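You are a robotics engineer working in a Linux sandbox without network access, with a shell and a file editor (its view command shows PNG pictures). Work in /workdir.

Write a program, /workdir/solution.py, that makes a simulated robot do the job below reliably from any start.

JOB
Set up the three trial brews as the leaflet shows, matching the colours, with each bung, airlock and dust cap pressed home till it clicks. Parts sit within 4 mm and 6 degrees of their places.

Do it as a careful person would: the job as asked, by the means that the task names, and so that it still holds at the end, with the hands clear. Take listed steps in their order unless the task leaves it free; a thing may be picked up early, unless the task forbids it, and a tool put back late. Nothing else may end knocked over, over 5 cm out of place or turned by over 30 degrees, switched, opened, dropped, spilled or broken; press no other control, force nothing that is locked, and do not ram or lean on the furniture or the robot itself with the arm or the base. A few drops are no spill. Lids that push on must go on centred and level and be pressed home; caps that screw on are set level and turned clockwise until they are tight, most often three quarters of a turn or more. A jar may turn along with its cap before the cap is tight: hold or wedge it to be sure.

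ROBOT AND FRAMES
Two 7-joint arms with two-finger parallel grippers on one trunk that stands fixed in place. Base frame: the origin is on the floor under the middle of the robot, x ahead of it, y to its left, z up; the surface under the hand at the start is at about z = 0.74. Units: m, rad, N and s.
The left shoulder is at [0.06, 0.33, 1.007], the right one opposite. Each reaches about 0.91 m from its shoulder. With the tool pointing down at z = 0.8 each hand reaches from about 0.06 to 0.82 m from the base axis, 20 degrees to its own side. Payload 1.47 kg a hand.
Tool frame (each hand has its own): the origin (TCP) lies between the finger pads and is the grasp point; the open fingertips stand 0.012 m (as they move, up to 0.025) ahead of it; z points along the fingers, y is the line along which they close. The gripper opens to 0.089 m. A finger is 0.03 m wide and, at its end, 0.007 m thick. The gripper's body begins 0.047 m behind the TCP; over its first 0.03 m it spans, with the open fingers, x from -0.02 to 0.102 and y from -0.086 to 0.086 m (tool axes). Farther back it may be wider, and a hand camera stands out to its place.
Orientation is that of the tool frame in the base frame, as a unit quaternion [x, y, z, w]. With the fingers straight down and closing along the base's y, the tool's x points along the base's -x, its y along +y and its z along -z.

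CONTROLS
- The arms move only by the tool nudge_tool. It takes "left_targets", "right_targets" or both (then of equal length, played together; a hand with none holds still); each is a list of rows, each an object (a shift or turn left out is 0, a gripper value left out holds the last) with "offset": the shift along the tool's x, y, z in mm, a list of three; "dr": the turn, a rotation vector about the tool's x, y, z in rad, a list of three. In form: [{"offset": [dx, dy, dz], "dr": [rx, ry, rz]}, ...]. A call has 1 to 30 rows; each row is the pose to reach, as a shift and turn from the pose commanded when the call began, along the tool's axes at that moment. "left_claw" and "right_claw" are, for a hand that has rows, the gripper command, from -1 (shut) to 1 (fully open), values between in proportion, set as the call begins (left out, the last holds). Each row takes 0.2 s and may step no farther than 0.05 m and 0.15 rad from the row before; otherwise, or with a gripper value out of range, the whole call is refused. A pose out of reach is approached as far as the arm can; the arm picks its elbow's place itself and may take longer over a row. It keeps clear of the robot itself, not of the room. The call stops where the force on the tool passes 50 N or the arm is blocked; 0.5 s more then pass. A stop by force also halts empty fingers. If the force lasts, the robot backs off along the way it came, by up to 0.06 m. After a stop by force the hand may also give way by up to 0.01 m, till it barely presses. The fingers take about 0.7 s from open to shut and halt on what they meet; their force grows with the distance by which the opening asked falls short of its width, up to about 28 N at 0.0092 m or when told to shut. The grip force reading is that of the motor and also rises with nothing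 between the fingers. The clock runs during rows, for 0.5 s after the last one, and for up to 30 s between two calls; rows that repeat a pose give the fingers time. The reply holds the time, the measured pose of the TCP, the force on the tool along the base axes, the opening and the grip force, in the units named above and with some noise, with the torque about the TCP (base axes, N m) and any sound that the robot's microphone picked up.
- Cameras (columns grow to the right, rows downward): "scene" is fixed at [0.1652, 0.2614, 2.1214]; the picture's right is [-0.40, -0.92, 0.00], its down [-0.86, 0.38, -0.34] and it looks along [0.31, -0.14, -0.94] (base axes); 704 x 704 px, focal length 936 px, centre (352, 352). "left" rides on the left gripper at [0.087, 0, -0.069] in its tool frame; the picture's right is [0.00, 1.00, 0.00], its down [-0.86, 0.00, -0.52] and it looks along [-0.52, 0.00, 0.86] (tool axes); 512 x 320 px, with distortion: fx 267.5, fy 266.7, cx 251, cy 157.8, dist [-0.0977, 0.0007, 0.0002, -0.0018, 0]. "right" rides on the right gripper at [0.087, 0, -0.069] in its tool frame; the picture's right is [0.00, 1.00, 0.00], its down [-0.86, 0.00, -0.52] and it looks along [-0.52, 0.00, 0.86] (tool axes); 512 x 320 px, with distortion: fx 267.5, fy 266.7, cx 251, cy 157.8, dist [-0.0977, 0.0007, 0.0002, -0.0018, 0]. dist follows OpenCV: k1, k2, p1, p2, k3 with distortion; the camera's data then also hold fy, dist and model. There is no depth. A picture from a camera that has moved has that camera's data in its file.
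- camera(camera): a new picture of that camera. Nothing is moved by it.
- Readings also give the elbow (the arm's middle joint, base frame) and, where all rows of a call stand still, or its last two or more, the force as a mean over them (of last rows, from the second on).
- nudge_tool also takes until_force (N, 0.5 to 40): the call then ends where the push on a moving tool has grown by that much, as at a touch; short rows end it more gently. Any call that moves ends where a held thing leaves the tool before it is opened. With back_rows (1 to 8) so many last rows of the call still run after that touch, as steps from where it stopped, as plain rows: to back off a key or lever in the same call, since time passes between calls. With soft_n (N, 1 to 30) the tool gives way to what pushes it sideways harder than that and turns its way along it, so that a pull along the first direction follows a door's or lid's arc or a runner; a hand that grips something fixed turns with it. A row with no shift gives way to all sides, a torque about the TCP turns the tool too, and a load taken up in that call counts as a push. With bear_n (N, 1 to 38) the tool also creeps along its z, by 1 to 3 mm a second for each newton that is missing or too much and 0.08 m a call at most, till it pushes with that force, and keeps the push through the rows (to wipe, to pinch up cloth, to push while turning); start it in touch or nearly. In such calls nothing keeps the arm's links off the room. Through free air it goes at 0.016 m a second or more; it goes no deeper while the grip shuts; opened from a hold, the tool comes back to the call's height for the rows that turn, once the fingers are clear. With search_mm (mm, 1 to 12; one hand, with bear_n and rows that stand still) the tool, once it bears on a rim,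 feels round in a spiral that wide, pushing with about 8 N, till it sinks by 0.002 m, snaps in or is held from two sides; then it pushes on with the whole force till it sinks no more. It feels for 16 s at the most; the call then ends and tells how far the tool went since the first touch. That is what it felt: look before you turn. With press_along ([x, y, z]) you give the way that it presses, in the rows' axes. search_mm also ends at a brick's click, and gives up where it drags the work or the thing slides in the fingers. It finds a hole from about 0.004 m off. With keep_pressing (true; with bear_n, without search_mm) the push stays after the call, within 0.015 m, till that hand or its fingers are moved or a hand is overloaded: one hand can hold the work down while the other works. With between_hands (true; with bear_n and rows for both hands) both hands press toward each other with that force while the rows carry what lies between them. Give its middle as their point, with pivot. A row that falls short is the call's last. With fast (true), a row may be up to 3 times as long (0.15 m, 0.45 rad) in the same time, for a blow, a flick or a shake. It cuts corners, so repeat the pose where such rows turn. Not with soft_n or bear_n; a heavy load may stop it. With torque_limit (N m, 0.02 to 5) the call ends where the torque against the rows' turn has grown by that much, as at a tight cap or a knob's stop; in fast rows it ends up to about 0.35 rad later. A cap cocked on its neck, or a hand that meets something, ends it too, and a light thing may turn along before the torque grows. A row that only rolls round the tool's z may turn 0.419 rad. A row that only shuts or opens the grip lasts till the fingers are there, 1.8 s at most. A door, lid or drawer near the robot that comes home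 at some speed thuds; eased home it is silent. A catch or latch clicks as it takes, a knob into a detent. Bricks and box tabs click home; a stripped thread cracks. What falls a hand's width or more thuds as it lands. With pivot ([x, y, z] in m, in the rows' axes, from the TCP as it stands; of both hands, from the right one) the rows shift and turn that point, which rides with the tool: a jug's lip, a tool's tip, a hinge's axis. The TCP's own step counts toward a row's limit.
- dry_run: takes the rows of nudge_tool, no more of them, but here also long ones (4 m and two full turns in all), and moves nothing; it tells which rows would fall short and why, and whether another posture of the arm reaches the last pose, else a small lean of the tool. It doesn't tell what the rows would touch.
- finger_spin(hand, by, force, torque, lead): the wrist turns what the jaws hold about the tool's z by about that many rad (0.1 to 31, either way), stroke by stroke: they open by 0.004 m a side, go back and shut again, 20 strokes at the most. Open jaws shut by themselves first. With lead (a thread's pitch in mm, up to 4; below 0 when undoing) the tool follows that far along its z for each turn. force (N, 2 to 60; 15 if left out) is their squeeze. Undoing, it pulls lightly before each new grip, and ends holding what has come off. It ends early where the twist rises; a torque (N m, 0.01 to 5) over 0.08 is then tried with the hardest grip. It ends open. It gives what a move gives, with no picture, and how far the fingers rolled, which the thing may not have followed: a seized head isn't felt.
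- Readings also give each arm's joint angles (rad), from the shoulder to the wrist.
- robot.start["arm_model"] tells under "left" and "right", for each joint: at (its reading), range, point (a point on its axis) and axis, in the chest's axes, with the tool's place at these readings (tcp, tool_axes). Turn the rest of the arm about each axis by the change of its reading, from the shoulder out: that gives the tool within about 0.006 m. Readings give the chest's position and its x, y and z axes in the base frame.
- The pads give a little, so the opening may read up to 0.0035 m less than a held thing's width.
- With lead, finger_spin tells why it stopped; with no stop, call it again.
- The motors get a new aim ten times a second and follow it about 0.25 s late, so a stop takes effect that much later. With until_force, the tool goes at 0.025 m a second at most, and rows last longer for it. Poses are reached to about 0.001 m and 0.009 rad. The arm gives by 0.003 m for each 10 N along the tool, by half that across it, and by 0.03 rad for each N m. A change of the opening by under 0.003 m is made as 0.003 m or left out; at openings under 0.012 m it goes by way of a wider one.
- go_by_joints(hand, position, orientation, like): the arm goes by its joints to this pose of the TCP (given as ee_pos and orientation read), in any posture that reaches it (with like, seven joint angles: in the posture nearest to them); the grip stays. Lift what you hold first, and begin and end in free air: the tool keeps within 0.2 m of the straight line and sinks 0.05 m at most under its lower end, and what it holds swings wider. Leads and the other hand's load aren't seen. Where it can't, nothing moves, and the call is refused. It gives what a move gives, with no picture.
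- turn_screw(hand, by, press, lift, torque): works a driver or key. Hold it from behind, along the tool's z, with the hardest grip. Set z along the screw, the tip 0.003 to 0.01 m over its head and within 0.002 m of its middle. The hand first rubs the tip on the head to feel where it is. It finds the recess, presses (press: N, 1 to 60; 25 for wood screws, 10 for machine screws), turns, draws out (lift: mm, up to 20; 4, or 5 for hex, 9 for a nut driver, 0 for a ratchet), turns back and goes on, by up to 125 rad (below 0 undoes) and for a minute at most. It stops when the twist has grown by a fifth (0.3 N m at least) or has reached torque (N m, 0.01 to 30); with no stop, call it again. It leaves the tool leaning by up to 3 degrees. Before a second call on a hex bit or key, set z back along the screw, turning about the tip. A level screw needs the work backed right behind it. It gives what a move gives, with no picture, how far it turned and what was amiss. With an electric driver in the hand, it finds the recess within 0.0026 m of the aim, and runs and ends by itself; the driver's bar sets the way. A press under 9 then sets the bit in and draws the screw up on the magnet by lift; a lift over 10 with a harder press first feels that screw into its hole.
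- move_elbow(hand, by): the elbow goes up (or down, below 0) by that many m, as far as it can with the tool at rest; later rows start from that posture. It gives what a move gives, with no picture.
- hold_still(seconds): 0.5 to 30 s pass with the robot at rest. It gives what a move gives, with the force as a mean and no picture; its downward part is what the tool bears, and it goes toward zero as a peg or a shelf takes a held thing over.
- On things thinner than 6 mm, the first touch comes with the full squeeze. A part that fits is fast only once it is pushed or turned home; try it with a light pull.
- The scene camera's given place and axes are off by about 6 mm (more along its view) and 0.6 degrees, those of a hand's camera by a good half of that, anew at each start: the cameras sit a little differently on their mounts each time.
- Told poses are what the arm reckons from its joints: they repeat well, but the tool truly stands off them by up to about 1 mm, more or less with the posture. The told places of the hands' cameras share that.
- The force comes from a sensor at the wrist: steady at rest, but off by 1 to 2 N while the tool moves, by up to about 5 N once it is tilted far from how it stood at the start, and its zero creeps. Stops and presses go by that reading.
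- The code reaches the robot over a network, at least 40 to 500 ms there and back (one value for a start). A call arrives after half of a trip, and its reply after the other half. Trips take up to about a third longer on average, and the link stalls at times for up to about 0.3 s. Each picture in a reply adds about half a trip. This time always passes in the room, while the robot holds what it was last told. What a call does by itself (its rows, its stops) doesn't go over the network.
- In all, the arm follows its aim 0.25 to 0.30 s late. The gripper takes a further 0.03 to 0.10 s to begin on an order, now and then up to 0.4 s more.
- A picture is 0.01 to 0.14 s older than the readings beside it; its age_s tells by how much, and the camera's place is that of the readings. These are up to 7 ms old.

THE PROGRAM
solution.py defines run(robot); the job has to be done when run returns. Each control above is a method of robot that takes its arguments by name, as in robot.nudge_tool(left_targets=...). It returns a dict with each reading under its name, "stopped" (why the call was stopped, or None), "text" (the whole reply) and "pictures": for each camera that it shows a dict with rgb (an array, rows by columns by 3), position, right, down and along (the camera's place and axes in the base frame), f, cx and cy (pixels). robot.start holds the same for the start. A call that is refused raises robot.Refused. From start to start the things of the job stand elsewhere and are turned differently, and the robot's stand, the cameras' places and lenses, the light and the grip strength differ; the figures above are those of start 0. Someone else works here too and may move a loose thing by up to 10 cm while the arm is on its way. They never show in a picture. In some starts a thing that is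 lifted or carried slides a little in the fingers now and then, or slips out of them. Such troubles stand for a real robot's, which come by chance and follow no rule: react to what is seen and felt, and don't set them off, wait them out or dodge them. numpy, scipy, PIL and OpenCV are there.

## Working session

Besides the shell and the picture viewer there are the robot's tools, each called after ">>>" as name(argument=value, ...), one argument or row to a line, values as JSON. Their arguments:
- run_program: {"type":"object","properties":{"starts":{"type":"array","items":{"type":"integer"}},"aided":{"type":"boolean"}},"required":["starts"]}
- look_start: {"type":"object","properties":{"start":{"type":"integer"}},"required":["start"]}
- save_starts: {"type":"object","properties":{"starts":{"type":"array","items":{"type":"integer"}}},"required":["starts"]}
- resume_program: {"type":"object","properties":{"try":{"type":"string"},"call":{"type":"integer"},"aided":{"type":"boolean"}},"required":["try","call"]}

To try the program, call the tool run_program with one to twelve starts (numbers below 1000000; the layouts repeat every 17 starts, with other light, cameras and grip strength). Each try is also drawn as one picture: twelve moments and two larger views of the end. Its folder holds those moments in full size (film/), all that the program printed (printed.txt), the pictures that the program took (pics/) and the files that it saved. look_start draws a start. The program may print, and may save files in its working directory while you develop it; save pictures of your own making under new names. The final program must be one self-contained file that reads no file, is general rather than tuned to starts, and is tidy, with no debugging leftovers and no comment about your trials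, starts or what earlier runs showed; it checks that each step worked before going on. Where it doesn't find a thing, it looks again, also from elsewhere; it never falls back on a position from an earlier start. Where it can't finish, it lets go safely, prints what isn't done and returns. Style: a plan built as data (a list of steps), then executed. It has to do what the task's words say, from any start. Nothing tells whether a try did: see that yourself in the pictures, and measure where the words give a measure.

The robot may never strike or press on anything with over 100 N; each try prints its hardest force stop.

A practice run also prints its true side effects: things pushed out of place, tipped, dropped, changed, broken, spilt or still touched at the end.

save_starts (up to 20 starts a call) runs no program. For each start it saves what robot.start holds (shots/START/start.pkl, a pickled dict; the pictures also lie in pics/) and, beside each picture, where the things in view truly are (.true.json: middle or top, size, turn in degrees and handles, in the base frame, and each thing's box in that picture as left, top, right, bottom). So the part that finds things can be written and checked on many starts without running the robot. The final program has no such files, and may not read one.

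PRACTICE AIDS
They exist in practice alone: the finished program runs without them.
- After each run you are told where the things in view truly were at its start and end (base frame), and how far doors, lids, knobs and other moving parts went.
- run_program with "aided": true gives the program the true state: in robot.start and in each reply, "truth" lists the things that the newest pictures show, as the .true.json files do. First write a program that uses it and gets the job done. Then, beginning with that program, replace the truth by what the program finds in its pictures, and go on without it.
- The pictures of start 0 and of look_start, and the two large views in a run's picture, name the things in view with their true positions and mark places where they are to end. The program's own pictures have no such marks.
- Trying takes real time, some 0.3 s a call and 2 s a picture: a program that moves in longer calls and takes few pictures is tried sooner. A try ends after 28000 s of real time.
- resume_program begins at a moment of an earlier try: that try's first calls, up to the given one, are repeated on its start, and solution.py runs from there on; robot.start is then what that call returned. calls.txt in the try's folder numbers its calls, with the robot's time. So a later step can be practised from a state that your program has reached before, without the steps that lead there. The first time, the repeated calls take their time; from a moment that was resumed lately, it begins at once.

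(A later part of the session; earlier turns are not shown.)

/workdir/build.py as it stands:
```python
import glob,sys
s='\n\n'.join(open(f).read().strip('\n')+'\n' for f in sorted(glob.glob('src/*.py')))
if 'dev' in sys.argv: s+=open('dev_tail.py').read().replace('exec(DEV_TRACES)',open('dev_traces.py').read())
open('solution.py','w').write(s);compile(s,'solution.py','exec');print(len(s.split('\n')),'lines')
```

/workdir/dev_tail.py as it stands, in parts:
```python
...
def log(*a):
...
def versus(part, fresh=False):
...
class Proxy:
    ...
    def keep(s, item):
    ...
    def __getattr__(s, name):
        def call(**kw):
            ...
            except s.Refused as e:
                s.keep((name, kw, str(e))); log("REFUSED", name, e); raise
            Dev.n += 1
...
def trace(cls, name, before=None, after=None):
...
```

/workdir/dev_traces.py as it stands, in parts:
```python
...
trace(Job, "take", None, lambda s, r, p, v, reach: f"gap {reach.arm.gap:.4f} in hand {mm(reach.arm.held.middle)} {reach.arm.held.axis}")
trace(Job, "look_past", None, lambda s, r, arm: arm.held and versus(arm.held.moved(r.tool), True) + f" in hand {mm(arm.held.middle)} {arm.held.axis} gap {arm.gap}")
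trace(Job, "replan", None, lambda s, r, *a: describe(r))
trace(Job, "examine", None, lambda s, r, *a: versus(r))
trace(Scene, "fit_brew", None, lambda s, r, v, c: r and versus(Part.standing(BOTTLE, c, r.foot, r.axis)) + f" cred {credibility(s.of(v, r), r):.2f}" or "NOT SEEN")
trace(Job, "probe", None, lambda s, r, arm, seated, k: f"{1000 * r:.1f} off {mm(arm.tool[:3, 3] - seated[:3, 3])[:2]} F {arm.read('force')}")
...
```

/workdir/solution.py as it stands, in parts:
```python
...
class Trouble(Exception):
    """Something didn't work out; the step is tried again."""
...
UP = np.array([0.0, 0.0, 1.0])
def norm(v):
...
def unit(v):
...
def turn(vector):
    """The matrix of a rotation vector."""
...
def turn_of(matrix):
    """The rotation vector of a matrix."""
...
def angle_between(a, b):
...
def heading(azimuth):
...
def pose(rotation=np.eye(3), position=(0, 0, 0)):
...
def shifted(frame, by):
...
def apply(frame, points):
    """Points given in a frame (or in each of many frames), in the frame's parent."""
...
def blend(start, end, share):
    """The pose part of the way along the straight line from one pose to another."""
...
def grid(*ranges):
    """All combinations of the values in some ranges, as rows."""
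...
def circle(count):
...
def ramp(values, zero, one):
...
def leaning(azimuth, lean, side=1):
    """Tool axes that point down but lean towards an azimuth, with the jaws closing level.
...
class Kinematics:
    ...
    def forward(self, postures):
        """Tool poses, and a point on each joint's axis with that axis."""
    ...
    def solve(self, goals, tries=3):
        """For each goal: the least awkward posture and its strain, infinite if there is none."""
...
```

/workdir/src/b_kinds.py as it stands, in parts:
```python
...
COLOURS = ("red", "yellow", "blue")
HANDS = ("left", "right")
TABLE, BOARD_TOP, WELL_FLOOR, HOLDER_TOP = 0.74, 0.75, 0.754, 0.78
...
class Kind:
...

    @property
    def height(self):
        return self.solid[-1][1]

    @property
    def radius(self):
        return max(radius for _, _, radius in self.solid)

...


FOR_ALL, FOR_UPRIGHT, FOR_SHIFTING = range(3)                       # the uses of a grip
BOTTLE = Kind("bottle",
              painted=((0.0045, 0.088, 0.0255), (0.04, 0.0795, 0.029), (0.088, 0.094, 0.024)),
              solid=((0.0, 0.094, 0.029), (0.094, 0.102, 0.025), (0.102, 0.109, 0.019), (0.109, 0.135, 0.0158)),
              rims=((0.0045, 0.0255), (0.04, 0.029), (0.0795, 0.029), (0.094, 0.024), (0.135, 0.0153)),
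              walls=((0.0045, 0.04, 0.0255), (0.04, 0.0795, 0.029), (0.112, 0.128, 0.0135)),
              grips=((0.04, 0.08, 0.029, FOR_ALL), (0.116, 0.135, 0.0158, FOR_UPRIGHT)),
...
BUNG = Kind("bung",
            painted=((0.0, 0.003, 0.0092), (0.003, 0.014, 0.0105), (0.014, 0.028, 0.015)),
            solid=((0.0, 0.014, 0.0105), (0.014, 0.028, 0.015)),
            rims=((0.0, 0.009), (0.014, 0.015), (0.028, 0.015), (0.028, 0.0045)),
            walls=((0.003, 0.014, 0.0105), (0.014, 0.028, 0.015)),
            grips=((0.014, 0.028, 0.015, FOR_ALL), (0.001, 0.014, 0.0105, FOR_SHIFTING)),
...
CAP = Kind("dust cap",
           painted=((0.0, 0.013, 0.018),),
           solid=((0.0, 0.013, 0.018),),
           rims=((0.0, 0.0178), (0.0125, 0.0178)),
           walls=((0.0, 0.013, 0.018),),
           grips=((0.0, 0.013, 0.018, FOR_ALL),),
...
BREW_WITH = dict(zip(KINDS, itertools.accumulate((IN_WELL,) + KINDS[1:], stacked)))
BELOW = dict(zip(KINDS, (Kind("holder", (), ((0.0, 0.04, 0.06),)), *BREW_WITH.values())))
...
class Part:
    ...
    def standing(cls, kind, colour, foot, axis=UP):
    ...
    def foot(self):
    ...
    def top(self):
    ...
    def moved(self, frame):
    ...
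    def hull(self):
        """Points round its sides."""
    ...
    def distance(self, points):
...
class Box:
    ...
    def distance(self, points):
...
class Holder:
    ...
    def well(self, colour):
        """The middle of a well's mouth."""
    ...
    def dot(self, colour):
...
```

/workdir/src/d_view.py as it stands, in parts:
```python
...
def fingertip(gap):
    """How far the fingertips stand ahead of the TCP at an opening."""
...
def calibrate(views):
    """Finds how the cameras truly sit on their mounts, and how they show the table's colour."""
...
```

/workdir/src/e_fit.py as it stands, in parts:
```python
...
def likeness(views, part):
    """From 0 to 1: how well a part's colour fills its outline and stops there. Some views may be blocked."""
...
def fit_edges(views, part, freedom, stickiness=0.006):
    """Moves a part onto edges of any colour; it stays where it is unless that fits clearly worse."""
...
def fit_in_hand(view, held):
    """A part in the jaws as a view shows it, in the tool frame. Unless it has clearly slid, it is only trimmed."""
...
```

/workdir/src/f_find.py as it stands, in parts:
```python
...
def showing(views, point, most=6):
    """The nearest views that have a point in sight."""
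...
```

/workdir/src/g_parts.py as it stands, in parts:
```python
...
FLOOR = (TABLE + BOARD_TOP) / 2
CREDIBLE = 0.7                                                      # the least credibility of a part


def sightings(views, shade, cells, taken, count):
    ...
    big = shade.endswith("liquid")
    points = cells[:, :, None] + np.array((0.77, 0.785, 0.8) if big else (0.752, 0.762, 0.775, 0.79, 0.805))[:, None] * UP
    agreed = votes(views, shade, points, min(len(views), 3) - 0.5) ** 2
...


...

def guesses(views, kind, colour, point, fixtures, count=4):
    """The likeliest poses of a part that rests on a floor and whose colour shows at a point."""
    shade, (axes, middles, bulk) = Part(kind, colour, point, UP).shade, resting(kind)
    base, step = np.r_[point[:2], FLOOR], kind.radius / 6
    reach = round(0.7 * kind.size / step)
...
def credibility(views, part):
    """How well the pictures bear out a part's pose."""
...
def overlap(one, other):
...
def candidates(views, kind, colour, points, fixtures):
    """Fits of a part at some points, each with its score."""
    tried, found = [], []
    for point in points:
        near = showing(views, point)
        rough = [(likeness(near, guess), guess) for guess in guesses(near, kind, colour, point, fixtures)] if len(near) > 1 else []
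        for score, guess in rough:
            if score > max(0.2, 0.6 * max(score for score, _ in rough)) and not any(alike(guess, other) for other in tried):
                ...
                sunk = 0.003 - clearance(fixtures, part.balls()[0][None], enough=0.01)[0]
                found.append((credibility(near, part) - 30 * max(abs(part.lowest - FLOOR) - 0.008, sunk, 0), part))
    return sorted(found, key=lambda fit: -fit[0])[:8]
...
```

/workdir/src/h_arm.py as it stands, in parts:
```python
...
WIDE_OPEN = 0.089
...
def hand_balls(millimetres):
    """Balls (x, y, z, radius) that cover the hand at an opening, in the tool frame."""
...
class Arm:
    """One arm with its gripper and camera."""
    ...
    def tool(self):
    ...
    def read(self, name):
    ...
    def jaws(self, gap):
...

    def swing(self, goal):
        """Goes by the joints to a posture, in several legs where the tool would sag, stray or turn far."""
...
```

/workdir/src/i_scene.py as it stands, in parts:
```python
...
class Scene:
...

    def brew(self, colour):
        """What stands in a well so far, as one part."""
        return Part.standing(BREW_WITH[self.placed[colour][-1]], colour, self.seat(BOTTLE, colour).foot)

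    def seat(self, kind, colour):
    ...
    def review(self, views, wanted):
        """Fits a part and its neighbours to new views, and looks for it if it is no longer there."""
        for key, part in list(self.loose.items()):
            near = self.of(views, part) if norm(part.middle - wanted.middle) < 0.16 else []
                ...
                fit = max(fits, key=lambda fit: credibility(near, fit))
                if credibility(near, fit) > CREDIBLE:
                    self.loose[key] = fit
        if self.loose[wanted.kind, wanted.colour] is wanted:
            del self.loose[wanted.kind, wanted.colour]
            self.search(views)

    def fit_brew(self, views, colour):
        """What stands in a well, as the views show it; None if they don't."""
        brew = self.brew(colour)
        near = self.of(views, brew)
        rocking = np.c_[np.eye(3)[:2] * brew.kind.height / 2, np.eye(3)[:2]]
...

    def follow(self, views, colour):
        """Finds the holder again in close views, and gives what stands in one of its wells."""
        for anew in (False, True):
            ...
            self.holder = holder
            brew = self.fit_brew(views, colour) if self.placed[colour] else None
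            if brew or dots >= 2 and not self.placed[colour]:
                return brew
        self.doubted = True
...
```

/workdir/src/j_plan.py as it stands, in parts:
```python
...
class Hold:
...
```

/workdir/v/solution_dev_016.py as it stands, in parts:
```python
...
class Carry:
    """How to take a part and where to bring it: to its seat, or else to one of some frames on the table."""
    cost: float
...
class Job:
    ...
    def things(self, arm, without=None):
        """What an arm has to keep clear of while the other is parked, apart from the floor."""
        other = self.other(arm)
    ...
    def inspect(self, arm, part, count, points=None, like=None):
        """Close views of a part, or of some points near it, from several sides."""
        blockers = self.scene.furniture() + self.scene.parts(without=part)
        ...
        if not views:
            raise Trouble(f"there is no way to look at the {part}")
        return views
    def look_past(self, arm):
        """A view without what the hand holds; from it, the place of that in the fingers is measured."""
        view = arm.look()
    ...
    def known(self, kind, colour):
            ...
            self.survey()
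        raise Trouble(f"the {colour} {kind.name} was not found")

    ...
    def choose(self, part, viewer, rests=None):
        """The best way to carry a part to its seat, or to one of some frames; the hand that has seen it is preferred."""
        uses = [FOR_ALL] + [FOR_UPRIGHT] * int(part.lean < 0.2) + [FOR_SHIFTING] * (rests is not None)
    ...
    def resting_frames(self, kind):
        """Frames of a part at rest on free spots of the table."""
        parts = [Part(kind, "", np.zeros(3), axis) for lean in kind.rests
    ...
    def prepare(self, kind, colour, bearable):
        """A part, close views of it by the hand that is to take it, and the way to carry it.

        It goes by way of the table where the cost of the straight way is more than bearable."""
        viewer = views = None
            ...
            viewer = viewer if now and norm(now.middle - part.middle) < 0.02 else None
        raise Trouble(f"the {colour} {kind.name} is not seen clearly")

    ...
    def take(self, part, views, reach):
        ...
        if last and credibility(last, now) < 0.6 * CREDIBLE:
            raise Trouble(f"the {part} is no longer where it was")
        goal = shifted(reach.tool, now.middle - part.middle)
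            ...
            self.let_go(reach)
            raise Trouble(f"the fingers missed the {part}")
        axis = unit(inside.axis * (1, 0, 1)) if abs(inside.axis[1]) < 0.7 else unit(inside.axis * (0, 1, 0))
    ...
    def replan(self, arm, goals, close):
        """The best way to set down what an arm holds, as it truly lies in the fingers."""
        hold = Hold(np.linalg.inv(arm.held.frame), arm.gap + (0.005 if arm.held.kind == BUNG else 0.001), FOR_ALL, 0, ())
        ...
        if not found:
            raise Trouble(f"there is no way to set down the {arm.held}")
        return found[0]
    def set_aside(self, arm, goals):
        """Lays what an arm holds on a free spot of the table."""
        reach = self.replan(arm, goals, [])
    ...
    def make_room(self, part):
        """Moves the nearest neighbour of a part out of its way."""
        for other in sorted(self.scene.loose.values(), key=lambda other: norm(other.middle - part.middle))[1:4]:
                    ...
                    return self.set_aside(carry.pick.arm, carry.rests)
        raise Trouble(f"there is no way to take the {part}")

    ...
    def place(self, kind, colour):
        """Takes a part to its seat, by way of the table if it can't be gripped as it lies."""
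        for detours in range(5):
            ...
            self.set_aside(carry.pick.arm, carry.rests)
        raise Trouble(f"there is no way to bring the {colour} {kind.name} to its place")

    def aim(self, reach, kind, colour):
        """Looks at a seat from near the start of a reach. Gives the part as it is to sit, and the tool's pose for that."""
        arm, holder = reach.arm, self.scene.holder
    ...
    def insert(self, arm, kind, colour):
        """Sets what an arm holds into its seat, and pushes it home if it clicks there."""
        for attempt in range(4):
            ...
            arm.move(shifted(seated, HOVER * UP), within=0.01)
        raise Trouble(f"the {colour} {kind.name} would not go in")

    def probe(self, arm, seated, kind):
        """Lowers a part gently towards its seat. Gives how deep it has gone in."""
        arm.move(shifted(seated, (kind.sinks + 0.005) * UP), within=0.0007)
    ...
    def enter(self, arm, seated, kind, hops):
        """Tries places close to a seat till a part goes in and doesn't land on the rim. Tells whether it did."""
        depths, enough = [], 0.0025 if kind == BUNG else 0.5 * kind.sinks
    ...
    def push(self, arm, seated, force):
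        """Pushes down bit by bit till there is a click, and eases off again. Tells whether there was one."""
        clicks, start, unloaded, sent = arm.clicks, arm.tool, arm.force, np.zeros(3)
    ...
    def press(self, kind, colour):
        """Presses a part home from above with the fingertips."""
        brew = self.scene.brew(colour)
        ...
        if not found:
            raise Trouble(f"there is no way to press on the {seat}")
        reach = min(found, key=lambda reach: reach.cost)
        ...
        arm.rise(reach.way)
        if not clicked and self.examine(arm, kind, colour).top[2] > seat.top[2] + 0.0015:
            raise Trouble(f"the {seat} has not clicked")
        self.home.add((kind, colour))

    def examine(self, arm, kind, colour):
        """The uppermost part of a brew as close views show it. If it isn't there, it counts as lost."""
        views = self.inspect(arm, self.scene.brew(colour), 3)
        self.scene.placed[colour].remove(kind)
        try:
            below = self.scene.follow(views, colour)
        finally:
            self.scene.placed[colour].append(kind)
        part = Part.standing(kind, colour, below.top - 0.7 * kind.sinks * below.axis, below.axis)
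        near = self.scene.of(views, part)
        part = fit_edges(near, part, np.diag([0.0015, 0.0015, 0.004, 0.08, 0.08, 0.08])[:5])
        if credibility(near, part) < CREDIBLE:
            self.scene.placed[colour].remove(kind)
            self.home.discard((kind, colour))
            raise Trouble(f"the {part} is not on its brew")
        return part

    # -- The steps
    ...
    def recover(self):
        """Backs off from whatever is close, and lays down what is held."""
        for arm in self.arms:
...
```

```bash
cd /workdir && python3 - <<'E'
import re
def sub(f,a,b,n=1):
    s=open(f).read(); assert s.count(a)>=1,(f,a); open(f,'w').write(s.replace(a,b) if n==0 else s.replace(a,b,n))
s=open('src/h_arm.py').read()
s=s[:s.index('    def swing(self, goal):')]+'''    def swing(self, start, goal):
        """Goes by the joints to a posture; in shorter legs where the tool would sag, stray or turn far, or where it is refused."""
        tools = self.kinematics.forward(np.linspace(start, goal, 21))[0]
        places, turning = tools[:, :3, 3], np.abs(goal - start).max()
        strays = norm(places - np.linspace(places[0], places[-1], len(places))).max() > 0.12
        if not strays and turning < 2.2 and places[:, 2].min() > places[(0, -1), 2].min() - 0.03:
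            with contextlib.suppress(NoWay):
                stopped = self.call("go_by_joints", hand=self.hand, position=places[-1].tolist(), like=goal.tolist(),
                                    orientation=Rotation.from_matrix(tools[-1, :3, :3]).as_quat().tolist())
                if stopped:
                    raise Trouble(f"the arm was stopped ({stopped})")
                return
        if turning < 0.2:
            return self.move(tools[-1], within=0.01)
        self.swing(start, (start + goal) / 2)
        self.swing((start + goal) / 2, goal)

    def travel(self, goal, things):
        if norm((self.kinematics.forward(goal)[0][0] - self.tool).ravel()) > 0.015:
            for posture in self.route(goal, things):
                self.swing(self.posture, posture)
'''
open('src/h_arm.py','w').write(s)

# parts may also rest on the holder
sub('src/g_parts.py','''def guesses(views, kind, colour, point, fixtures, count=4):
    """The likeliest poses of a part that rests on a floor and whose colour shows at a point."""''','''def guesses(views, kind, colour, point, fixtures, floor=FLOOR, count=4):
    """The likeliest poses of a part that rests on a floor and whose colour shows at a point."""''')
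sub('src/g_parts.py','np.r_[point[:2], FLOOR], kind.radius / 6','np.r_[point[:2], floor], kind.radius / 6')
sub('src/g_parts.py','''    for point in points:
        near = showing(views, point)
        rough = [(likeness(near, guess), guess) for guess in guesses(near, kind, colour, point, fixtures)] if len(near) > 1 else []
''','''    for point, floor in itertools.product(points, (FLOOR, HOLDER_TOP)):
        near = showing(views, point)
        if len(near) < 2 or floor > FLOOR and fixtures[-1].distance(np.r_[point[:2], floor]) > 0.001:
            continue
        rough = [(likeness(near, guess), guess) for guess in guesses(near, kind, colour, point, fixtures, floor)]
''')
sub('src/g_parts.py','abs(part.lowest - FLOOR) - 0.008, sunk','abs(part.lowest - floor) - 0.008, sunk')
sub('src/g_parts.py','''    """Fits of a part at some points, each with its score."""''','''    """Fits of a part at some points, each with its score. The last of the fixtures is the holder."""''')
sub('src/g_parts.py','np.array((0.77, 0.785, 0.8) if big','np.array((0.77, 0.785, 0.8, 0.815) if big')

sub('src/i_scene.py','''                if credibility(near, fit) > CREDIBLE:
                    self.loose[key] = fit
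        if self.loose[wanted.kind, wanted.colour] is wanted:
            del self.loose[wanted.kind, wanted.colour]
            self.search(views)
''','''                if credibility(near, fit) > CREDIBLE:
                    self.loose[key] = fit
                elif credibility(near, fit) < ABSENT:
                    del self.loose[key]
        if self.loose.get((wanted.kind, wanted.colour)) is wanted:
            del self.loose[wanted.kind, wanted.colour]
        if len(self.loose) < count:
            self.search(views)
''')
sub('src/i_scene.py','''        """Fits a part and its neighbours to new views, and looks for it if it is no longer there."""
''','''        """Fits a part and its neighbours to new views, and looks for those that are no longer there."""
        count = len(self.loose)
''')
sub('src/g_parts.py','''CREDIBLE = 0.7                                                      # the least credibility of a part
''','''CREDIBLE, ABSENT = 0.7, 0.42                                        # credibilities at which a part is there, and is not
''')
sub('src/i_scene.py','''    def fit_brew(self, views, colour):
        """What stands in a well, as the views show it; None if they don't."""
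        brew = self.brew(colour)
        near''','''    def fit_brew(self, views, brew):
        """A brew as the views show it; None if they don't."""
        near''')
sub('src/i_scene.py','''    def follow(self, views, colour):
        """Finds the holder again in close views, and gives what stands in one of its wells."""''','''    def follow(self, views, kind, colour):
        """Finds the holder again in close views, and gives what stands below the seat of a part."""''')
sub('src/i_scene.py','''            brew = self.fit_brew(views, colour) if self.placed[colour] else None
            if brew or dots >= 2 and not self.placed[colour]:
''','''            brew = None if kind == BOTTLE else self.fit_brew(views, replace(self.seat(BOTTLE, colour).grown(BELOW[kind])))
            if brew or kind == BOTTLE and dots >= 2:
'''.replace('replace(self.seat(BOTTLE, colour).grown(BELOW[kind]))','self.in_well(BELOW[kind], colour)'))
sub('src/i_scene.py','''    def brew(self, colour):
        """What stands in a well so far, as one part."""
        return Part.standing(BREW_WITH[self.placed[colour][-1]], colour, self.seat(BOTTLE, colour).foot)
''','''    def in_well(self, shape, colour):
        return Part.standing(shape, colour, self.seat(BOTTLE, colour).foot)

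    def brew(self, colour):
        """What stands in a well so far, as one part."""
        return self.in_well(BREW_WITH[self.placed[colour][-1]], colour)
''')
E
cat > src/k_job.py <<'E'
# ----------------------------------------------------------------------------------------------
# The job
# ----------------------------------------------------------------------------------------------
SURVEY = ((0.44, -0.13, -30, 50), (0.43, -0.34, 30, 50), (0.62, -0.24, 0, 40), (0.64, -0.32, 60, 5), (0.70, -0.45, -60, 5))
SURVEY_HEIGHT = 1.16        # of the camera; above: its x and y and the tool's azimuth and lean, for the right hand
HOPS = np.vstack([np.zeros(3), 0.0018 * heading(circle(6)[[0, 3, 1, 4, 2, 5]]), 0.0036 * heading(circle(10))])
TOUCH_FORCE, PROBE_FORCE, HELD_FORCE, PRESS_FORCE = 4, 6, 30, 40
LAID_FROM = 0.008           # how far the fingertips may stand below a small part that is laid down
MOST_LEAN = np.radians(4.5)


@dataclass(eq=False)
class Carry:
    """How to take a part and where to bring it: to its seat, or else to one of some frames on the table."""
    cost: float
    pick: Reach = None
    rests: np.ndarray = None


class Job:
    def __init__(self, robot):
        readings = dict(robot.start)
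        self.arms = [Arm(robot, readings, hand) for hand in HANDS]
        self.scene = Scene(self.arms)
        self.first_views = [arm.view() for arm in self.arms]
        self.random = np.random.default_rng(0)
        self.home = set()           # the kinds and colours of the parts that are home

    # -- Moving about and looking

    def other(self, arm):
        return self.arms[1 - self.arms.index(arm)]

    def nearer(self, point):
        return min(self.arms, key=lambda arm: norm(arm.kinematics.shoulder - point))

    def things(self, arm, without=None):
        """What an arm has to keep clear of while the other is parked, apart from the floor."""
        other = self.other(arm)
        return self.scene.furniture() + self.scene.parts(without) + [other.body(other.parked)]

    def park(self, arm):
        other = self.other(arm)
        arm.travel(arm.parked, self.scene.floor + self.scene.furniture() + self.scene.parts() + [other.body(other.posture)])

    def send(self, arm, posture):
        self.park(self.other(arm))
        arm.travel(posture, self.things(arm) + self.scene.floor)

    def survey(self):
        """Looks over the whole table with both hands; each further time from other places."""
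        views, self.first_views = self.first_views, []
        scatter = 0 if views else np.array([0.05, 0.07, 25, 8])
        for arm, side in zip(self.arms[::-1], (1, -1)):
            arm.jaws(WIDE_OPEN)
            for x, y, azimuth, lean in SURVEY + scatter * self.random.normal(size=np.shape(SURVEY)):
                axes = leaning(side * np.radians(azimuth), np.radians(lean))
                postures, strain = arm.kinematics.solve(pose(axes, (x, side * y, SURVEY_HEIGHT) - axes @ arm.camera.on_tool[:3, 3])[None])
                if np.isfinite(strain[0]) and arm.room(postures, self.things(arm) + self.scene.floor)[1][0] > 0.02:
                    with contextlib.suppress(NoWay):
                        self.send(arm, postures[0])
                        views.append(arm.look())
        if self.scene.table is None:
            calibrate(views)
        self.scene.take_in(views)

    def inspect(self, arm, part, count, points=None, like=None):
        """Close views of a part, or of some points near it, from several sides."""
        blockers = self.scene.furniture() + self.scene.parts(without=part)
        postures, costs, sights = viewpoints(arm, part.hull() if points is None else points,
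                                             self.things(arm) + self.scene.floor, blockers, like)
        views = []
        while len(views) < count and np.isfinite(costs).any():
            best = np.argmin(costs + 0.3 * norm(postures - arm.posture))
            costs[best] = np.inf
            with contextlib.suppress(NoWay):
                self.send(arm, postures[best])
                views.append(self.look_past(arm))
                costs += 3 * ramp(angle_between(sights, sights[best]), 1.1, 0)
        if not views:
            raise Trouble(f"there is no way to look at the {part}")
        return views

    def look_past(self, arm):
        """A view without what the hand holds; from it, the place of that in the fingers is measured."""
        view = arm.look()
        if not arm.held:
            return view
        held = fit_in_hand(view, arm.held)
        if credibility([view], held.moved(view.tool)) < ABSENT:
            raise Trouble(f"the {held} is not seen in the fingers")
        arm.held = held
        return masked(view, [held.moved(view.tool)])

    def examine(self, arm, kind, colour):
        """The uppermost part of a brew as close views show it; None if it isn't there, and it then counts as lost."""
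        views = self.inspect(arm, self.scene.brew(colour), 3)
        below = self.scene.follow(views, kind, colour)
        if below:
            part = Part.standing(kind, colour, below.top - 0.7 * kind.sinks * below.axis, below.axis)
            near = self.scene.of(views, part)
            part = fit_edges(near, part, np.diag([0.0015, 0.0015, 0.004, 0.08, 0.08, 0.08])[:5])
            part = part if credibility(near, part) > CREDIBLE else None
        else:
            part = self.scene.fit_brew(views, self.scene.brew(colour))
        if not part:
            self.scene.placed[colour].remove(kind)
            self.home.discard((kind, colour))
        return part

    def seek(self, kind, colour):
        """Makes sure where a part is: on the table, or fallen into its seat."""
        if self.scene.doubted:
            self.survey()
        if (kind, colour) in self.scene.missing():
            self.scene.placed[colour].append(kind)
            self.examine(self.nearer(self.scene.brew(colour).middle), kind, colour)
        if (kind, colour) in self.scene.missing():
            self.survey()
        if (kind, colour) in self.scene.missing():
            raise Trouble(f"the {colour} {kind.name} was not found")

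    # -- Choosing how to carry a part

    def beneath(self, colour):
        return [self.scene.brew(colour)] if self.scene.placed[colour] else []

    def puts(self, arm, options, goals, close, carried=None):
        things = [thing for thing in self.things(arm, without=carried)
                  if not any(isinstance(thing, Part) and overlap(thing, near) for near in close)]
        return reaches(arm, goals, options, things, self.scene.floor, close)

    def choose(self, part, viewer, rests=None):
        """The best way to carry a part to its seat, or to one of some frames; the hand that has seen it is preferred."""
        uses = [FOR_ALL] + [FOR_UPRIGHT] * int(part.lean < 0.2) + [FOR_SHIFTING] * (rests is not None)
        options = [hold for hold in holds(part.kind) if hold.use in uses]
        goals, close = (self.scene.seat(part.kind, part.colour).frame @ SPINS, self.beneath(part.colour)) if rests is None else (rests, [])
        carries = [Carry(np.inf)]
        for arm in self.arms:
            picks = reaches(arm, part.frame @ SPINS, options, self.things(arm, without=part), self.scene.floor, [part])
            picks = {pick.hold: pick for pick in best_of_families(picks)}
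            carries += [Carry(picks[put.hold].cost + put.cost - put.hold.cost - (arm is viewer), picks[put.hold], rests)
                        for put in self.puts(arm, list(picks), goals, close, part)]
        return min(carries, key=lambda carry: carry.cost + self.random.normal(0, 0.05))

    def resting_frames(self, kind):
        """Frames of a part at rest on free spots of the table."""
        parts = [Part(kind, "", np.zeros(3), axis) for lean in kind.rests
                 for axis in heading(np.pi + np.radians((0, -30, 30, -60, 60, -90, 90)) if lean else [0]) * np.sin(lean) + UP * np.cos(lean)]
        return np.concatenate([shifted(part.frame, spot + (LAID_FROM * (kind != BOTTLE) - part.lowest) * UP) @ SPINS
                               for spot in self.scene.free_spots(2) for part in parts])

    def prepare(self, kind, colour, bearable):
        """A part, close views of it by the hand that is to take it, and the way to carry it.

        It goes by way of the table where the cost of the straight way is more than bearable."""
        viewer = views = None
        for _ in range(6):
            if (kind, colour) not in self.scene.loose:
                raise Trouble(f"the {colour} {kind.name} is no longer where it was")
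            part = self.scene.loose[kind, colour]
            carry = self.choose(part, viewer) if bearable else Carry(np.inf)
            if carry.cost > bearable:
                detour = self.choose(part, viewer, self.resting_frames(kind))
                carry = detour if detour.cost + 2 < carry.cost else carry
            if viewer and (not carry.pick or carry.pick.arm is viewer):
                return part, views, carry
            viewer = carry.pick.arm if carry.pick else self.nearer(part.middle)
            views = self.inspect(viewer, part, 3)
            self.scene.review(views, part)
            now = self.scene.loose.get((kind, colour))
            viewer = viewer if now and norm(now.middle - part.middle) < 0.02 else None
        raise Trouble(f"the {colour} {kind.name} is not seen clearly")

    # -- Taking and setting down

    def take(self, part, views, reach):
        """Comes down just over a part, sees that it is still there, and lifts it."""
        arm = reach.arm
        arm.jaws(reach.opening)
        self.send(arm, reach.posture)
        shares = np.linspace(0.3, 1, 15)
        swept = replace(part, middle=part.middle + 0.004 * UP)
        tips = hand_balls(round(1000 * reach.opening))
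        lowest = apply(reach.tool, tips[tips[:, 3] == 0, :3])[:, 2].min()
        share = np.clip((part.highest + 0.006 - lowest) / reach.way[2], 0.3, 1)
        arm.move(shifted(reach.tool, share * reach.way))
        last = self.scene.of([arm.look()], part)
        now = fit_edges(self.scene.of(views, part) + last, part, 0.05 * UNTURNED)
        if last and credibility(last, now) < ABSENT:
            arm.move(shifted(reach.tool, reach.way), within=0.01)
            raise Trouble(f"the {part} is no longer where it was")
        goal = shifted(reach.tool, now.middle - part.middle)
        arm.move(shifted(goal, share * reach.way))
        arm.line(goal, step=0.01, until_force=TOUCH_FORCE)
        arrived = norm(arm.tool[:3, 3] - goal[:3, 3]) < 0.004
        inside = now.moved(np.linalg.inv(arm.tool))
        if arrived:
            arm.jaws(0)
        if not arrived or not -0.007 < arm.gap - reach.hold.width < 0.004:
            self.let_go(reach)
            raise Trouble(f"the fingers missed the {part}")
        axis = unit(inside.axis * (1, 0, 1)) if abs(inside.axis[1]) < 0.7 else unit(inside.axis * (0, 1, 0))
        arm.held = replace(inside, middle=inside.middle * (1, 0, 1), axis=axis)
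        del self.scene.loose[part.kind, part.colour]
        arm.rise(HOVER * UP)
        self.look_past(arm)

    def let_go(self, reach):
        reach.arm.held = None
        reach.arm.jaws(reach.opening)
        reach.arm.rise(reach.way)

    def replan(self, arm, goals, close):
        """The best way to set down what an arm holds, as it truly lies in the fingers."""
        hold = Hold(np.linalg.inv(arm.held.frame), arm.gap + (0.005 if arm.held.kind == BUNG else 0.001), FOR_ALL, 0, ())
        found = self.puts(arm, [hold], goals, close) or self.puts(arm, [hold], shifted(goals, 0.004 * UP), close)
        if not found:
            raise Trouble(f"there is no way to set down the {arm.held}")
        return found[0]

    def set_aside(self, arm, goals):
        """Lays what an arm holds on a free spot of the table."""
        reach = self.replan(arm, goals, [])
        self.send(arm, reach.posture)
        arm.line(shifted(reach.tool, -(LAID_FROM + 0.008) * UP), until_force=TOUCH_FORCE)
        part = arm.held.moved(arm.tool)
        self.scene.loose[part.kind, part.colour] = part
        self.let_go(reach)

    def make_room(self, part):
        """Moves the nearest neighbour of a part out of its way."""
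        for other in sorted(self.scene.loose.values(), key=lambda other: norm(other.middle - part.middle))[1:4]:
            if norm(other.middle - part.middle) < 0.15:
                other, views, carry = self.prepare(other.kind, other.colour, bearable=0)
                if carry.pick:
                    self.take(other, views, carry.pick)
                    return self.set_aside(carry.pick.arm, carry.rests)
        raise Trouble(f"there is no way to take the {part}")

    # -- Seating a part

    def place(self, kind, colour):
        """Takes a part to its seat, by way of the table if it can't be gripped as it lies."""
        for detours in range(5):
            part, views, carry = self.prepare(kind, colour, bearable=6 + 3 * detours)
            seat = self.scene.seat(kind, colour)
            if norm((part.foot - seat.foot) * (1, 1, 0.4)) < 0.005 and part.lean < 0.15:
                del self.scene.loose[kind, colour]
                return self.scene.placed[colour].append(kind)
            if not carry.pick:
                self.make_room(part)
                continue
            self.take(part, views, carry.pick)
            if carry.rests is None:
                return self.insert(carry.pick.arm, kind, colour)
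            self.set_aside(carry.pick.arm, carry.rests)
        raise Trouble(f"there is no way to bring the {colour} {kind.name} to its place")

    def aim(self, reach, kind, colour):
        """Looks at a seat from near the start of a reach. Gives the part as it is to sit, and the tool's pose for that."""
        arm, holder = reach.arm, self.scene.holder
        if kind == BOTTLE:
            mark, points = holder.dot(colour), np.array([holder.dot(own).top + 0.003 * UP for own in COLOURS + (colour, colour)])
        else:
            mark = self.scene.brew(colour)
            points = mark.hull()[mark.hull()[:, 2] > HOLDER_TOP + 0.03]
        below = self.scene.follow(self.inspect(arm, mark, 2, points, shifted(reach.tool, reach.way)), kind, colour)
        seat = Part.standing(kind, colour, below.top - kind.sinks * below.axis, below.axis) if below else self.scene.seat(kind, colour)
        held = arm.held.moved(reach.tool)
        swing = turn(unit(np.cross(held.axis, seat.axis)) * angle_between(held.axis, seat.axis))
        return seat, pose(swing @ reach.tool[:3, :3], seat.foot + swing @ (reach.tool[:3, 3] - held.foot))

    def insert(self, arm, kind, colour):
        """Sets what an arm holds into its seat, and pushes it home if it clicks there."""
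        for attempt in range(4):
            reach = self.replan(arm, self.scene.seat(kind, colour).frame @ SPINS, self.beneath(colour))
            seat, seated = self.aim(reach, kind, colour)
            if norm(seated[:3, 3] - reach.tool[:3, 3]) > 0.015 or norm(turn_of(seated[:3, :3].T @ reach.tool[:3, :3])) > 0.15:
                continue
            self.send(arm, reach.posture)
            if self.enter(arm, seated, kind, HOPS if attempt else HOPS[:7]):
                if kind == BOTTLE or self.push(arm, seated, HELD_FORCE):
                    self.home.add((kind, colour))
                else:
                    self.look_past(arm)
                if (kind, colour) in self.home or arm.held.moved(arm.tool).foot[2] < seat.foot[2] + kind.sinks - 0.003:
                    self.scene.placed[colour].append(kind)
                    return self.let_go(reach)
            arm.move(shifted(seated, HOVER * UP), within=0.01)
        raise Trouble(f"the {colour} {kind.name} would not go in")

    def probe(self, arm, seated, kind):
        """Lowers a part gently towards its seat. Gives how deep it has gone in."""
        arm.move(shifted(seated, (kind.sinks + 0.005) * UP), within=0.0007)
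        arm.line(shifted(seated, -0.006 * UP), step=0.003, until_force=PROBE_FORCE)
        return kind.sinks - (arm.tool[2, 3] - seated[2, 3])

    def enter(self, arm, seated, kind, hops):
        """Tries places close to a seat till a part goes in and doesn't land on the rim. Tells whether it did."""
        depths, enough = [], 0.0025 if kind == BUNG else 0.5 * kind.sinks
        for hop in hops:
            depths.append(self.probe(arm, shifted(seated, hop), kind))
            if depths[-1] > max(depths[:-1], default=-np.inf) - 0.001 and max(depths[-1], depths[-1] - min(depths)) > enough:
                return depths[-1] < kind.sinks + 0.0045
            arm.line(shifted(arm.tool, (max(depths[-1], 0) + 0.005) * UP))
            if max(depths) - min(depths) > enough:
                return self.probe(arm, shifted(seated, hops[np.argmax(depths)]), kind) > max(depths) - 0.001
        return False

    def push(self, arm, seated, force):
        """Pushes down bit by bit till there is a click, and eases off again. Tells whether there was one."""
        clicks, start, unloaded, sent = arm.clicks, arm.tool, arm.force, np.zeros(3)
        for _ in range(16):
            load, now = arm.force - unloaded, arm.tool[:3, 3]
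            if arm.clicks > clicks or load[2] > force or now[2] < seated[2, 3] - 0.007:
                break
            step = (0.6 * (start[:3, 3] - now) + 0.0003 * load) * (1, 1, 0) - 0.004 * UP
            stopped = arm.line(pose(blend(arm.tool, start, 0.6)[:3, :3], now + step))
            sent = arm.tool[:3, 3] - start[:3, 3] if stopped else sent + step
            if stopped:
                break
        arm.line(shifted(arm.tool, 0.85 * (arm.tool[:3, 3] - start[:3, 3] - sent)))
        return arm.clicks > clicks

    def press(self, kind, colour):
        """Presses a part home from above with the fingertips."""
        brew, seat = self.scene.brew(colour), self.scene.seat(kind, colour)
        found = [reach for arm in self.arms for reach in reaches(arm, seat.frame @ SPINS, presses(kind), self.things(arm, without=brew),
                                                                 self.scene.floor, [], openings=((0.0, 0.0),))]
        if not found:
            raise Trouble(f"there is no way to press on the {seat}")
        reach = min(found, key=lambda reach: reach.cost)
        arm, part = reach.arm, self.examine(reach.arm, kind, colour)
        if not part:
            raise Trouble(f"the {seat} is not on its brew")
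        seated = shifted(reach.tool, (part.top - seat.top) * (1, 1, 0))
        arm.jaws(PRESSING_GAP)
        self.send(arm, reach.posture)
        arm.move(shifted(seated, (kind.sinks + 0.008) * UP))
        arm.line(shifted(seated, -0.004 * UP), step=0.004, until_force=PROBE_FORCE)
        clicked = self.push(arm, seated, PRESS_FORCE)
        arm.rise(reach.way)
        if not clicked and not self.is_down(self.examine(arm, kind, colour), 0.0015):
            raise Trouble(f"the {seat} has not clicked")
        self.home.add((kind, colour))

    def is_down(self, part, within):
        return part and part.top[2] < self.scene.seat(part.kind, part.colour).top[2] + within

    # -- The steps

    def fit(self, kind, colour):
        """Brings a part to its seat and sees that it is home."""
        self.seek(kind, colour)
        if kind not in self.scene.placed[colour]:
            self.place(kind, colour)
        if kind == BOTTLE:
            self.home.add((kind, colour))
        if (kind, colour) not in self.home:
            self.press(kind, colour)

    def check(self, kind, colour):
        """Sees that a brew stands complete and upright, up to its last part."""
        if self.scene.doubted:
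            self.survey()
        part = self.examine(self.nearer(self.scene.brew(colour).middle), kind, colour)
        if not self.is_down(part, 0.003):
            self.home.discard((kind, colour))
            raise Trouble(f"the {colour} {kind.name} is not home")

    def clear(self):
        """Takes the hands away from the work."""
        for arm in self.arms:
            self.park(arm)

    def recover(self):
        """Backs off from whatever is close, and lays down what is held."""
        for arm in self.arms:
            with contextlib.suppress(Trouble):
                if arm.room(arm.posture, self.scene.floor + self.scene.furniture() + self.scene.parts())[1][0] < 0.015:
                    arm.rise(0.05 * UP)
            for _ in range(3):
                with contextlib.suppress(Trouble):
                    if arm.held:
                        self.set_aside(arm, self.resting_frames(arm.held.kind))
            if arm.held:
                with contextlib.suppress(Trouble):
                    arm.line(shifted(arm.tool, (TABLE - arm.tool[2, 3]) * UP), until_force=TOUCH_FORCE)
                    arm.held = None
                    arm.jaws(arm.gap + 0.015)
                    arm.rise(HOVER * UP)
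        self.scene.doubted |= bool(self.scene.missing())


# ----------------------------------------------------------------------------------------------
# The plan. As on the leaflet: all bottles, all bungs, all airlocks, all dust caps.
# ----------------------------------------------------------------------------------------------
TRIES = 6


@dataclass(frozen=True)
class Step:
    stage: int              # the steps of one stage may be taken in any order
    words: str
    action: object
    part: tuple = ()        # its kind and colour


PLAN = ([Step(0, "look over the table", Job.survey)]
        + [Step(stage, f"seat the {colour} {kind.name}", Job.fit, (kind, colour))
           for stage, kind in enumerate(KINDS, 1) for colour in COLOURS]
        + [Step(5, f"check the {colour} brew", Job.check, (CAP, colour)) for colour in COLOURS]
        + [Step(6, "take the hands away", Job.clear)])


def run(robot):
    job, done, troubles = Job(robot), set(), {step: [] for step in PLAN}

    def due(step):
        """Whether a step is still to be tried, and all that it builds on is done."""
        earlier = [other for other in PLAN if other.stage < step.stage and other.part[1:] in ((), step.part[1:])]
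        return step not in done and len(troubles[step]) < TRIES and (not step.part or done.issuperset(earlier))

    def order(step):
        """Within a stage, parts that lie come first: the hand needs the most room to seat them."""
        return step.stage, len(troubles[step]) // 2, -getattr(job.scene.loose.get(step.part), "lean", 0)

    while any(map(due, PLAN)):
        step = min(filter(due, PLAN), key=order)
        try:
            step.action(job, *step.part)
            done.add(step)
        except Trouble as trouble:
            troubles[step].append(str(trouble))
            job.recover()
            done = {other for other in done if not other.part or other.part in job.home}
    for step in PLAN:
        if step not in done:
            print(f"Not done: {step.words}", *troubles[step][-1:], sep="; ")
E
python3 - <<'E'
def sub(f,a,b):
    s=open(f).read(); assert s.count(a)==1,(f,a); open(f,'w').write(s.replace(a,b))
sub('/workdir/src/k_job.py','''        shares = np.linspace(0.3, 1, 15)
        swept = replace(part, middle=part.middle + 0.004 * UP)
        tips = hand_balls(round(1000 * reach.opening))
        lowest = apply(reach.tool, tips[tips[:, 3] == 0, :3])[:, 2].min()
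        share = np.clip((part.highest + 0.006 - lowest) / reach.way[2], 0.3, 1)
''','''        tips = apply(reach.tool, grid((-0.016, 0.016), (-reach.opening / 2, reach.opening / 2), [fingertip(reach.opening)]))
        share = np.clip((part.highest + 0.006 - tips[:, 2].min()) / reach.way[2], 0.3, 1)
''')
sub('/workdir/src/b_kinds.py','''    @property
    def shade(self):''','''    @property
    def highest(self):
        return max(self.foot[2] + end * self.axis[2] + radius * np.sin(self.lean)
                   for *ends, radius in self.kind.solid for end in ends)

    @property
    def shade(self):''')
sub('/workdir/dev_traces.py','''trace(Job, "examine", None, lambda s, r, *a: versus(r))''','''trace(Job, "examine", None, lambda s, r, *a: versus(r) if r else "NOT THERE")''')
sub('/workdir/dev_traces.py','''lambda s, r, v, c: r and versus(Part.standing(BOTTLE, c, r.foot, r.axis))''','''lambda s, r, v, c: r and versus(Part.standing(BOTTLE, c.colour, r.foot, r.axis))''')
sub('/workdir/dev_traces.py','''{arm.held.axis} gap {arm.gap}")''','''{arm.held.axis} gap {arm.gap}")
trace(Job, "check", lambda s, k, c: c)''')
s=open('/workdir/dev_traces.py').read()
s+='''PLAN[:] = [replace(step, action=getattr(Job, step.action.__name__)) for step in PLAN]
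'''
open('/workdir/dev_traces.py','w').write(s)
s=open('/workdir/dev_tail.py').read()
s=s.replace('''s.keep((name, kw, str(e))); log("REFUSED", name, e); raise''','''s.keep((name, kw, str(e))); print("REFUSED", name, e, file=s.calls); raise''')
open('/workdir/dev_tail.py','w').write(s)
E
python3 build.py dev; python3 - <<'E'
exec(open('/workdir/solution.py').read());print(len(PLAN))
E
```

```text
2155 lines
17
```

```bash
cd /workdir && cat > ed.py <<'E'
def sub(f,a,b):
    f='/workdir/'+f;s=open(f).read(); assert s.count(a)==1,(f,a,s.count(a)); open(f,'w').write(s.replace(a,b))
def cut(f,a,b,new):
    "replace from the start of a up to the start of b"
    f='/workdir/'+f;s=open(f).read(); assert s.count(a)==1,(f,a); i=s.index(a);j=s.index(b,i+1) if b else len(s); open(f,'w').write(s[:i]+new+s[j:])
E
python3 - <<'E'
from ed import *
J='src/k_job.py'
cut(J,'    def examine(self','    # -- Choosing how','''    def examine(self, arm, kind, colour):
        """The uppermost part of a brew as close views show it. If it isn't there, it counts as lost."""
        views = self.inspect(arm, self.scene.brew(colour), 3)
        below = self.scene.follow(views, kind, colour)
        if below:
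            part = Part.standing(kind, colour, below.top - 0.7 * kind.sinks * below.axis, below.axis)
            near = self.scene.of(views, part)
            part = fit_edges(near, part, np.diag([0.0015, 0.0015, 0.004, 0.08, 0.08, 0.08])[:5])
            part = part if credibility(near, part) > CREDIBLE else None
        else:
            part = self.scene.fit_brew(views, self.scene.brew(colour))
        if not part:
            self.scene.placed[colour].remove(kind)
            self.home.discard((kind, colour))
            raise Trouble(f"the {colour} {kind.name} was not found")
        return part

''')
sub(J,'''        if not part:
            raise Trouble(f"the {seat} is not on its brew")
''','')
cut(J,'        if not clicked and not self.is_down','    def check(','''        if not clicked and self.examine(arm, kind, colour).top[2] > seat.top[2] + 0.0015:
            raise Trouble(f"the {seat} has not clicked")

    # -- The steps

    def fit(self, kind, colour):
        """Brings a part to its seat and sees that it is home. One that isn't on the table may have fallen into its seat."""
        if self.scene.doubted or (kind, colour) in self.scene.missing():
            self.survey()
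        if (kind, colour) in self.scene.loose:
            self.place(kind, colour)
        if kind not in self.scene.placed[colour]:
            self.scene.placed[colour].append(kind)
        if (kind, colour) not in self.home:
            if kind == BOTTLE:
                self.examine(self.nearer(self.scene.holder.well(colour)), kind, colour)
            else:
                self.press(kind, colour)
            self.home.add((kind, colour))

''')
sub(J,'''        part = self.examine(self.nearer(self.scene.brew(colour).middle), kind, colour)
        if not self.is_down(part, 0.003):
''','''        part = self.examine(self.nearer(self.scene.holder.well(colour)), kind, colour)
        if part.top[2] > self.scene.seat(kind, colour).top[2] + 0.003:
''')
sub(J,'''                del self.scene.loose[kind, colour]
                return self.scene.placed[colour].append(kind)
''','''                del self.scene.loose[kind, colour]
                return
''')
sub(J,'TRIES = 6','TRIES = 8')
E
python3 build.py dev; cat > sm.py <<'E'
# summary of logs: python3 sm.py 019
import sys,glob,re
for d in sorted(glob.glob(f'runs/{sys.argv[1]}_*'),key=lambda d:int(d.split('start')[1])):
    L=open(d+'/log.txt').read().split('\n')
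    print('==',d,[l for l in L if 'END' in l or 'CRASH' in l][-1:], 'surveys',sum(l.strip().endswith(' survey') for l in L),'detours',sum('DETOUR' in l for l in L),'presses',sum(' press ' in l for l in L),'probes',sum('= probe' in l for l in L))
    for l in L:
        if ('TROUBLE' in l and 'no clear way' not in l) or ('!' in l and 'snap' not in l) or 'NOT SEEN' in l or 'make_room' in l: print('   ',l[:170])
E
```

```text
2143 lines
```

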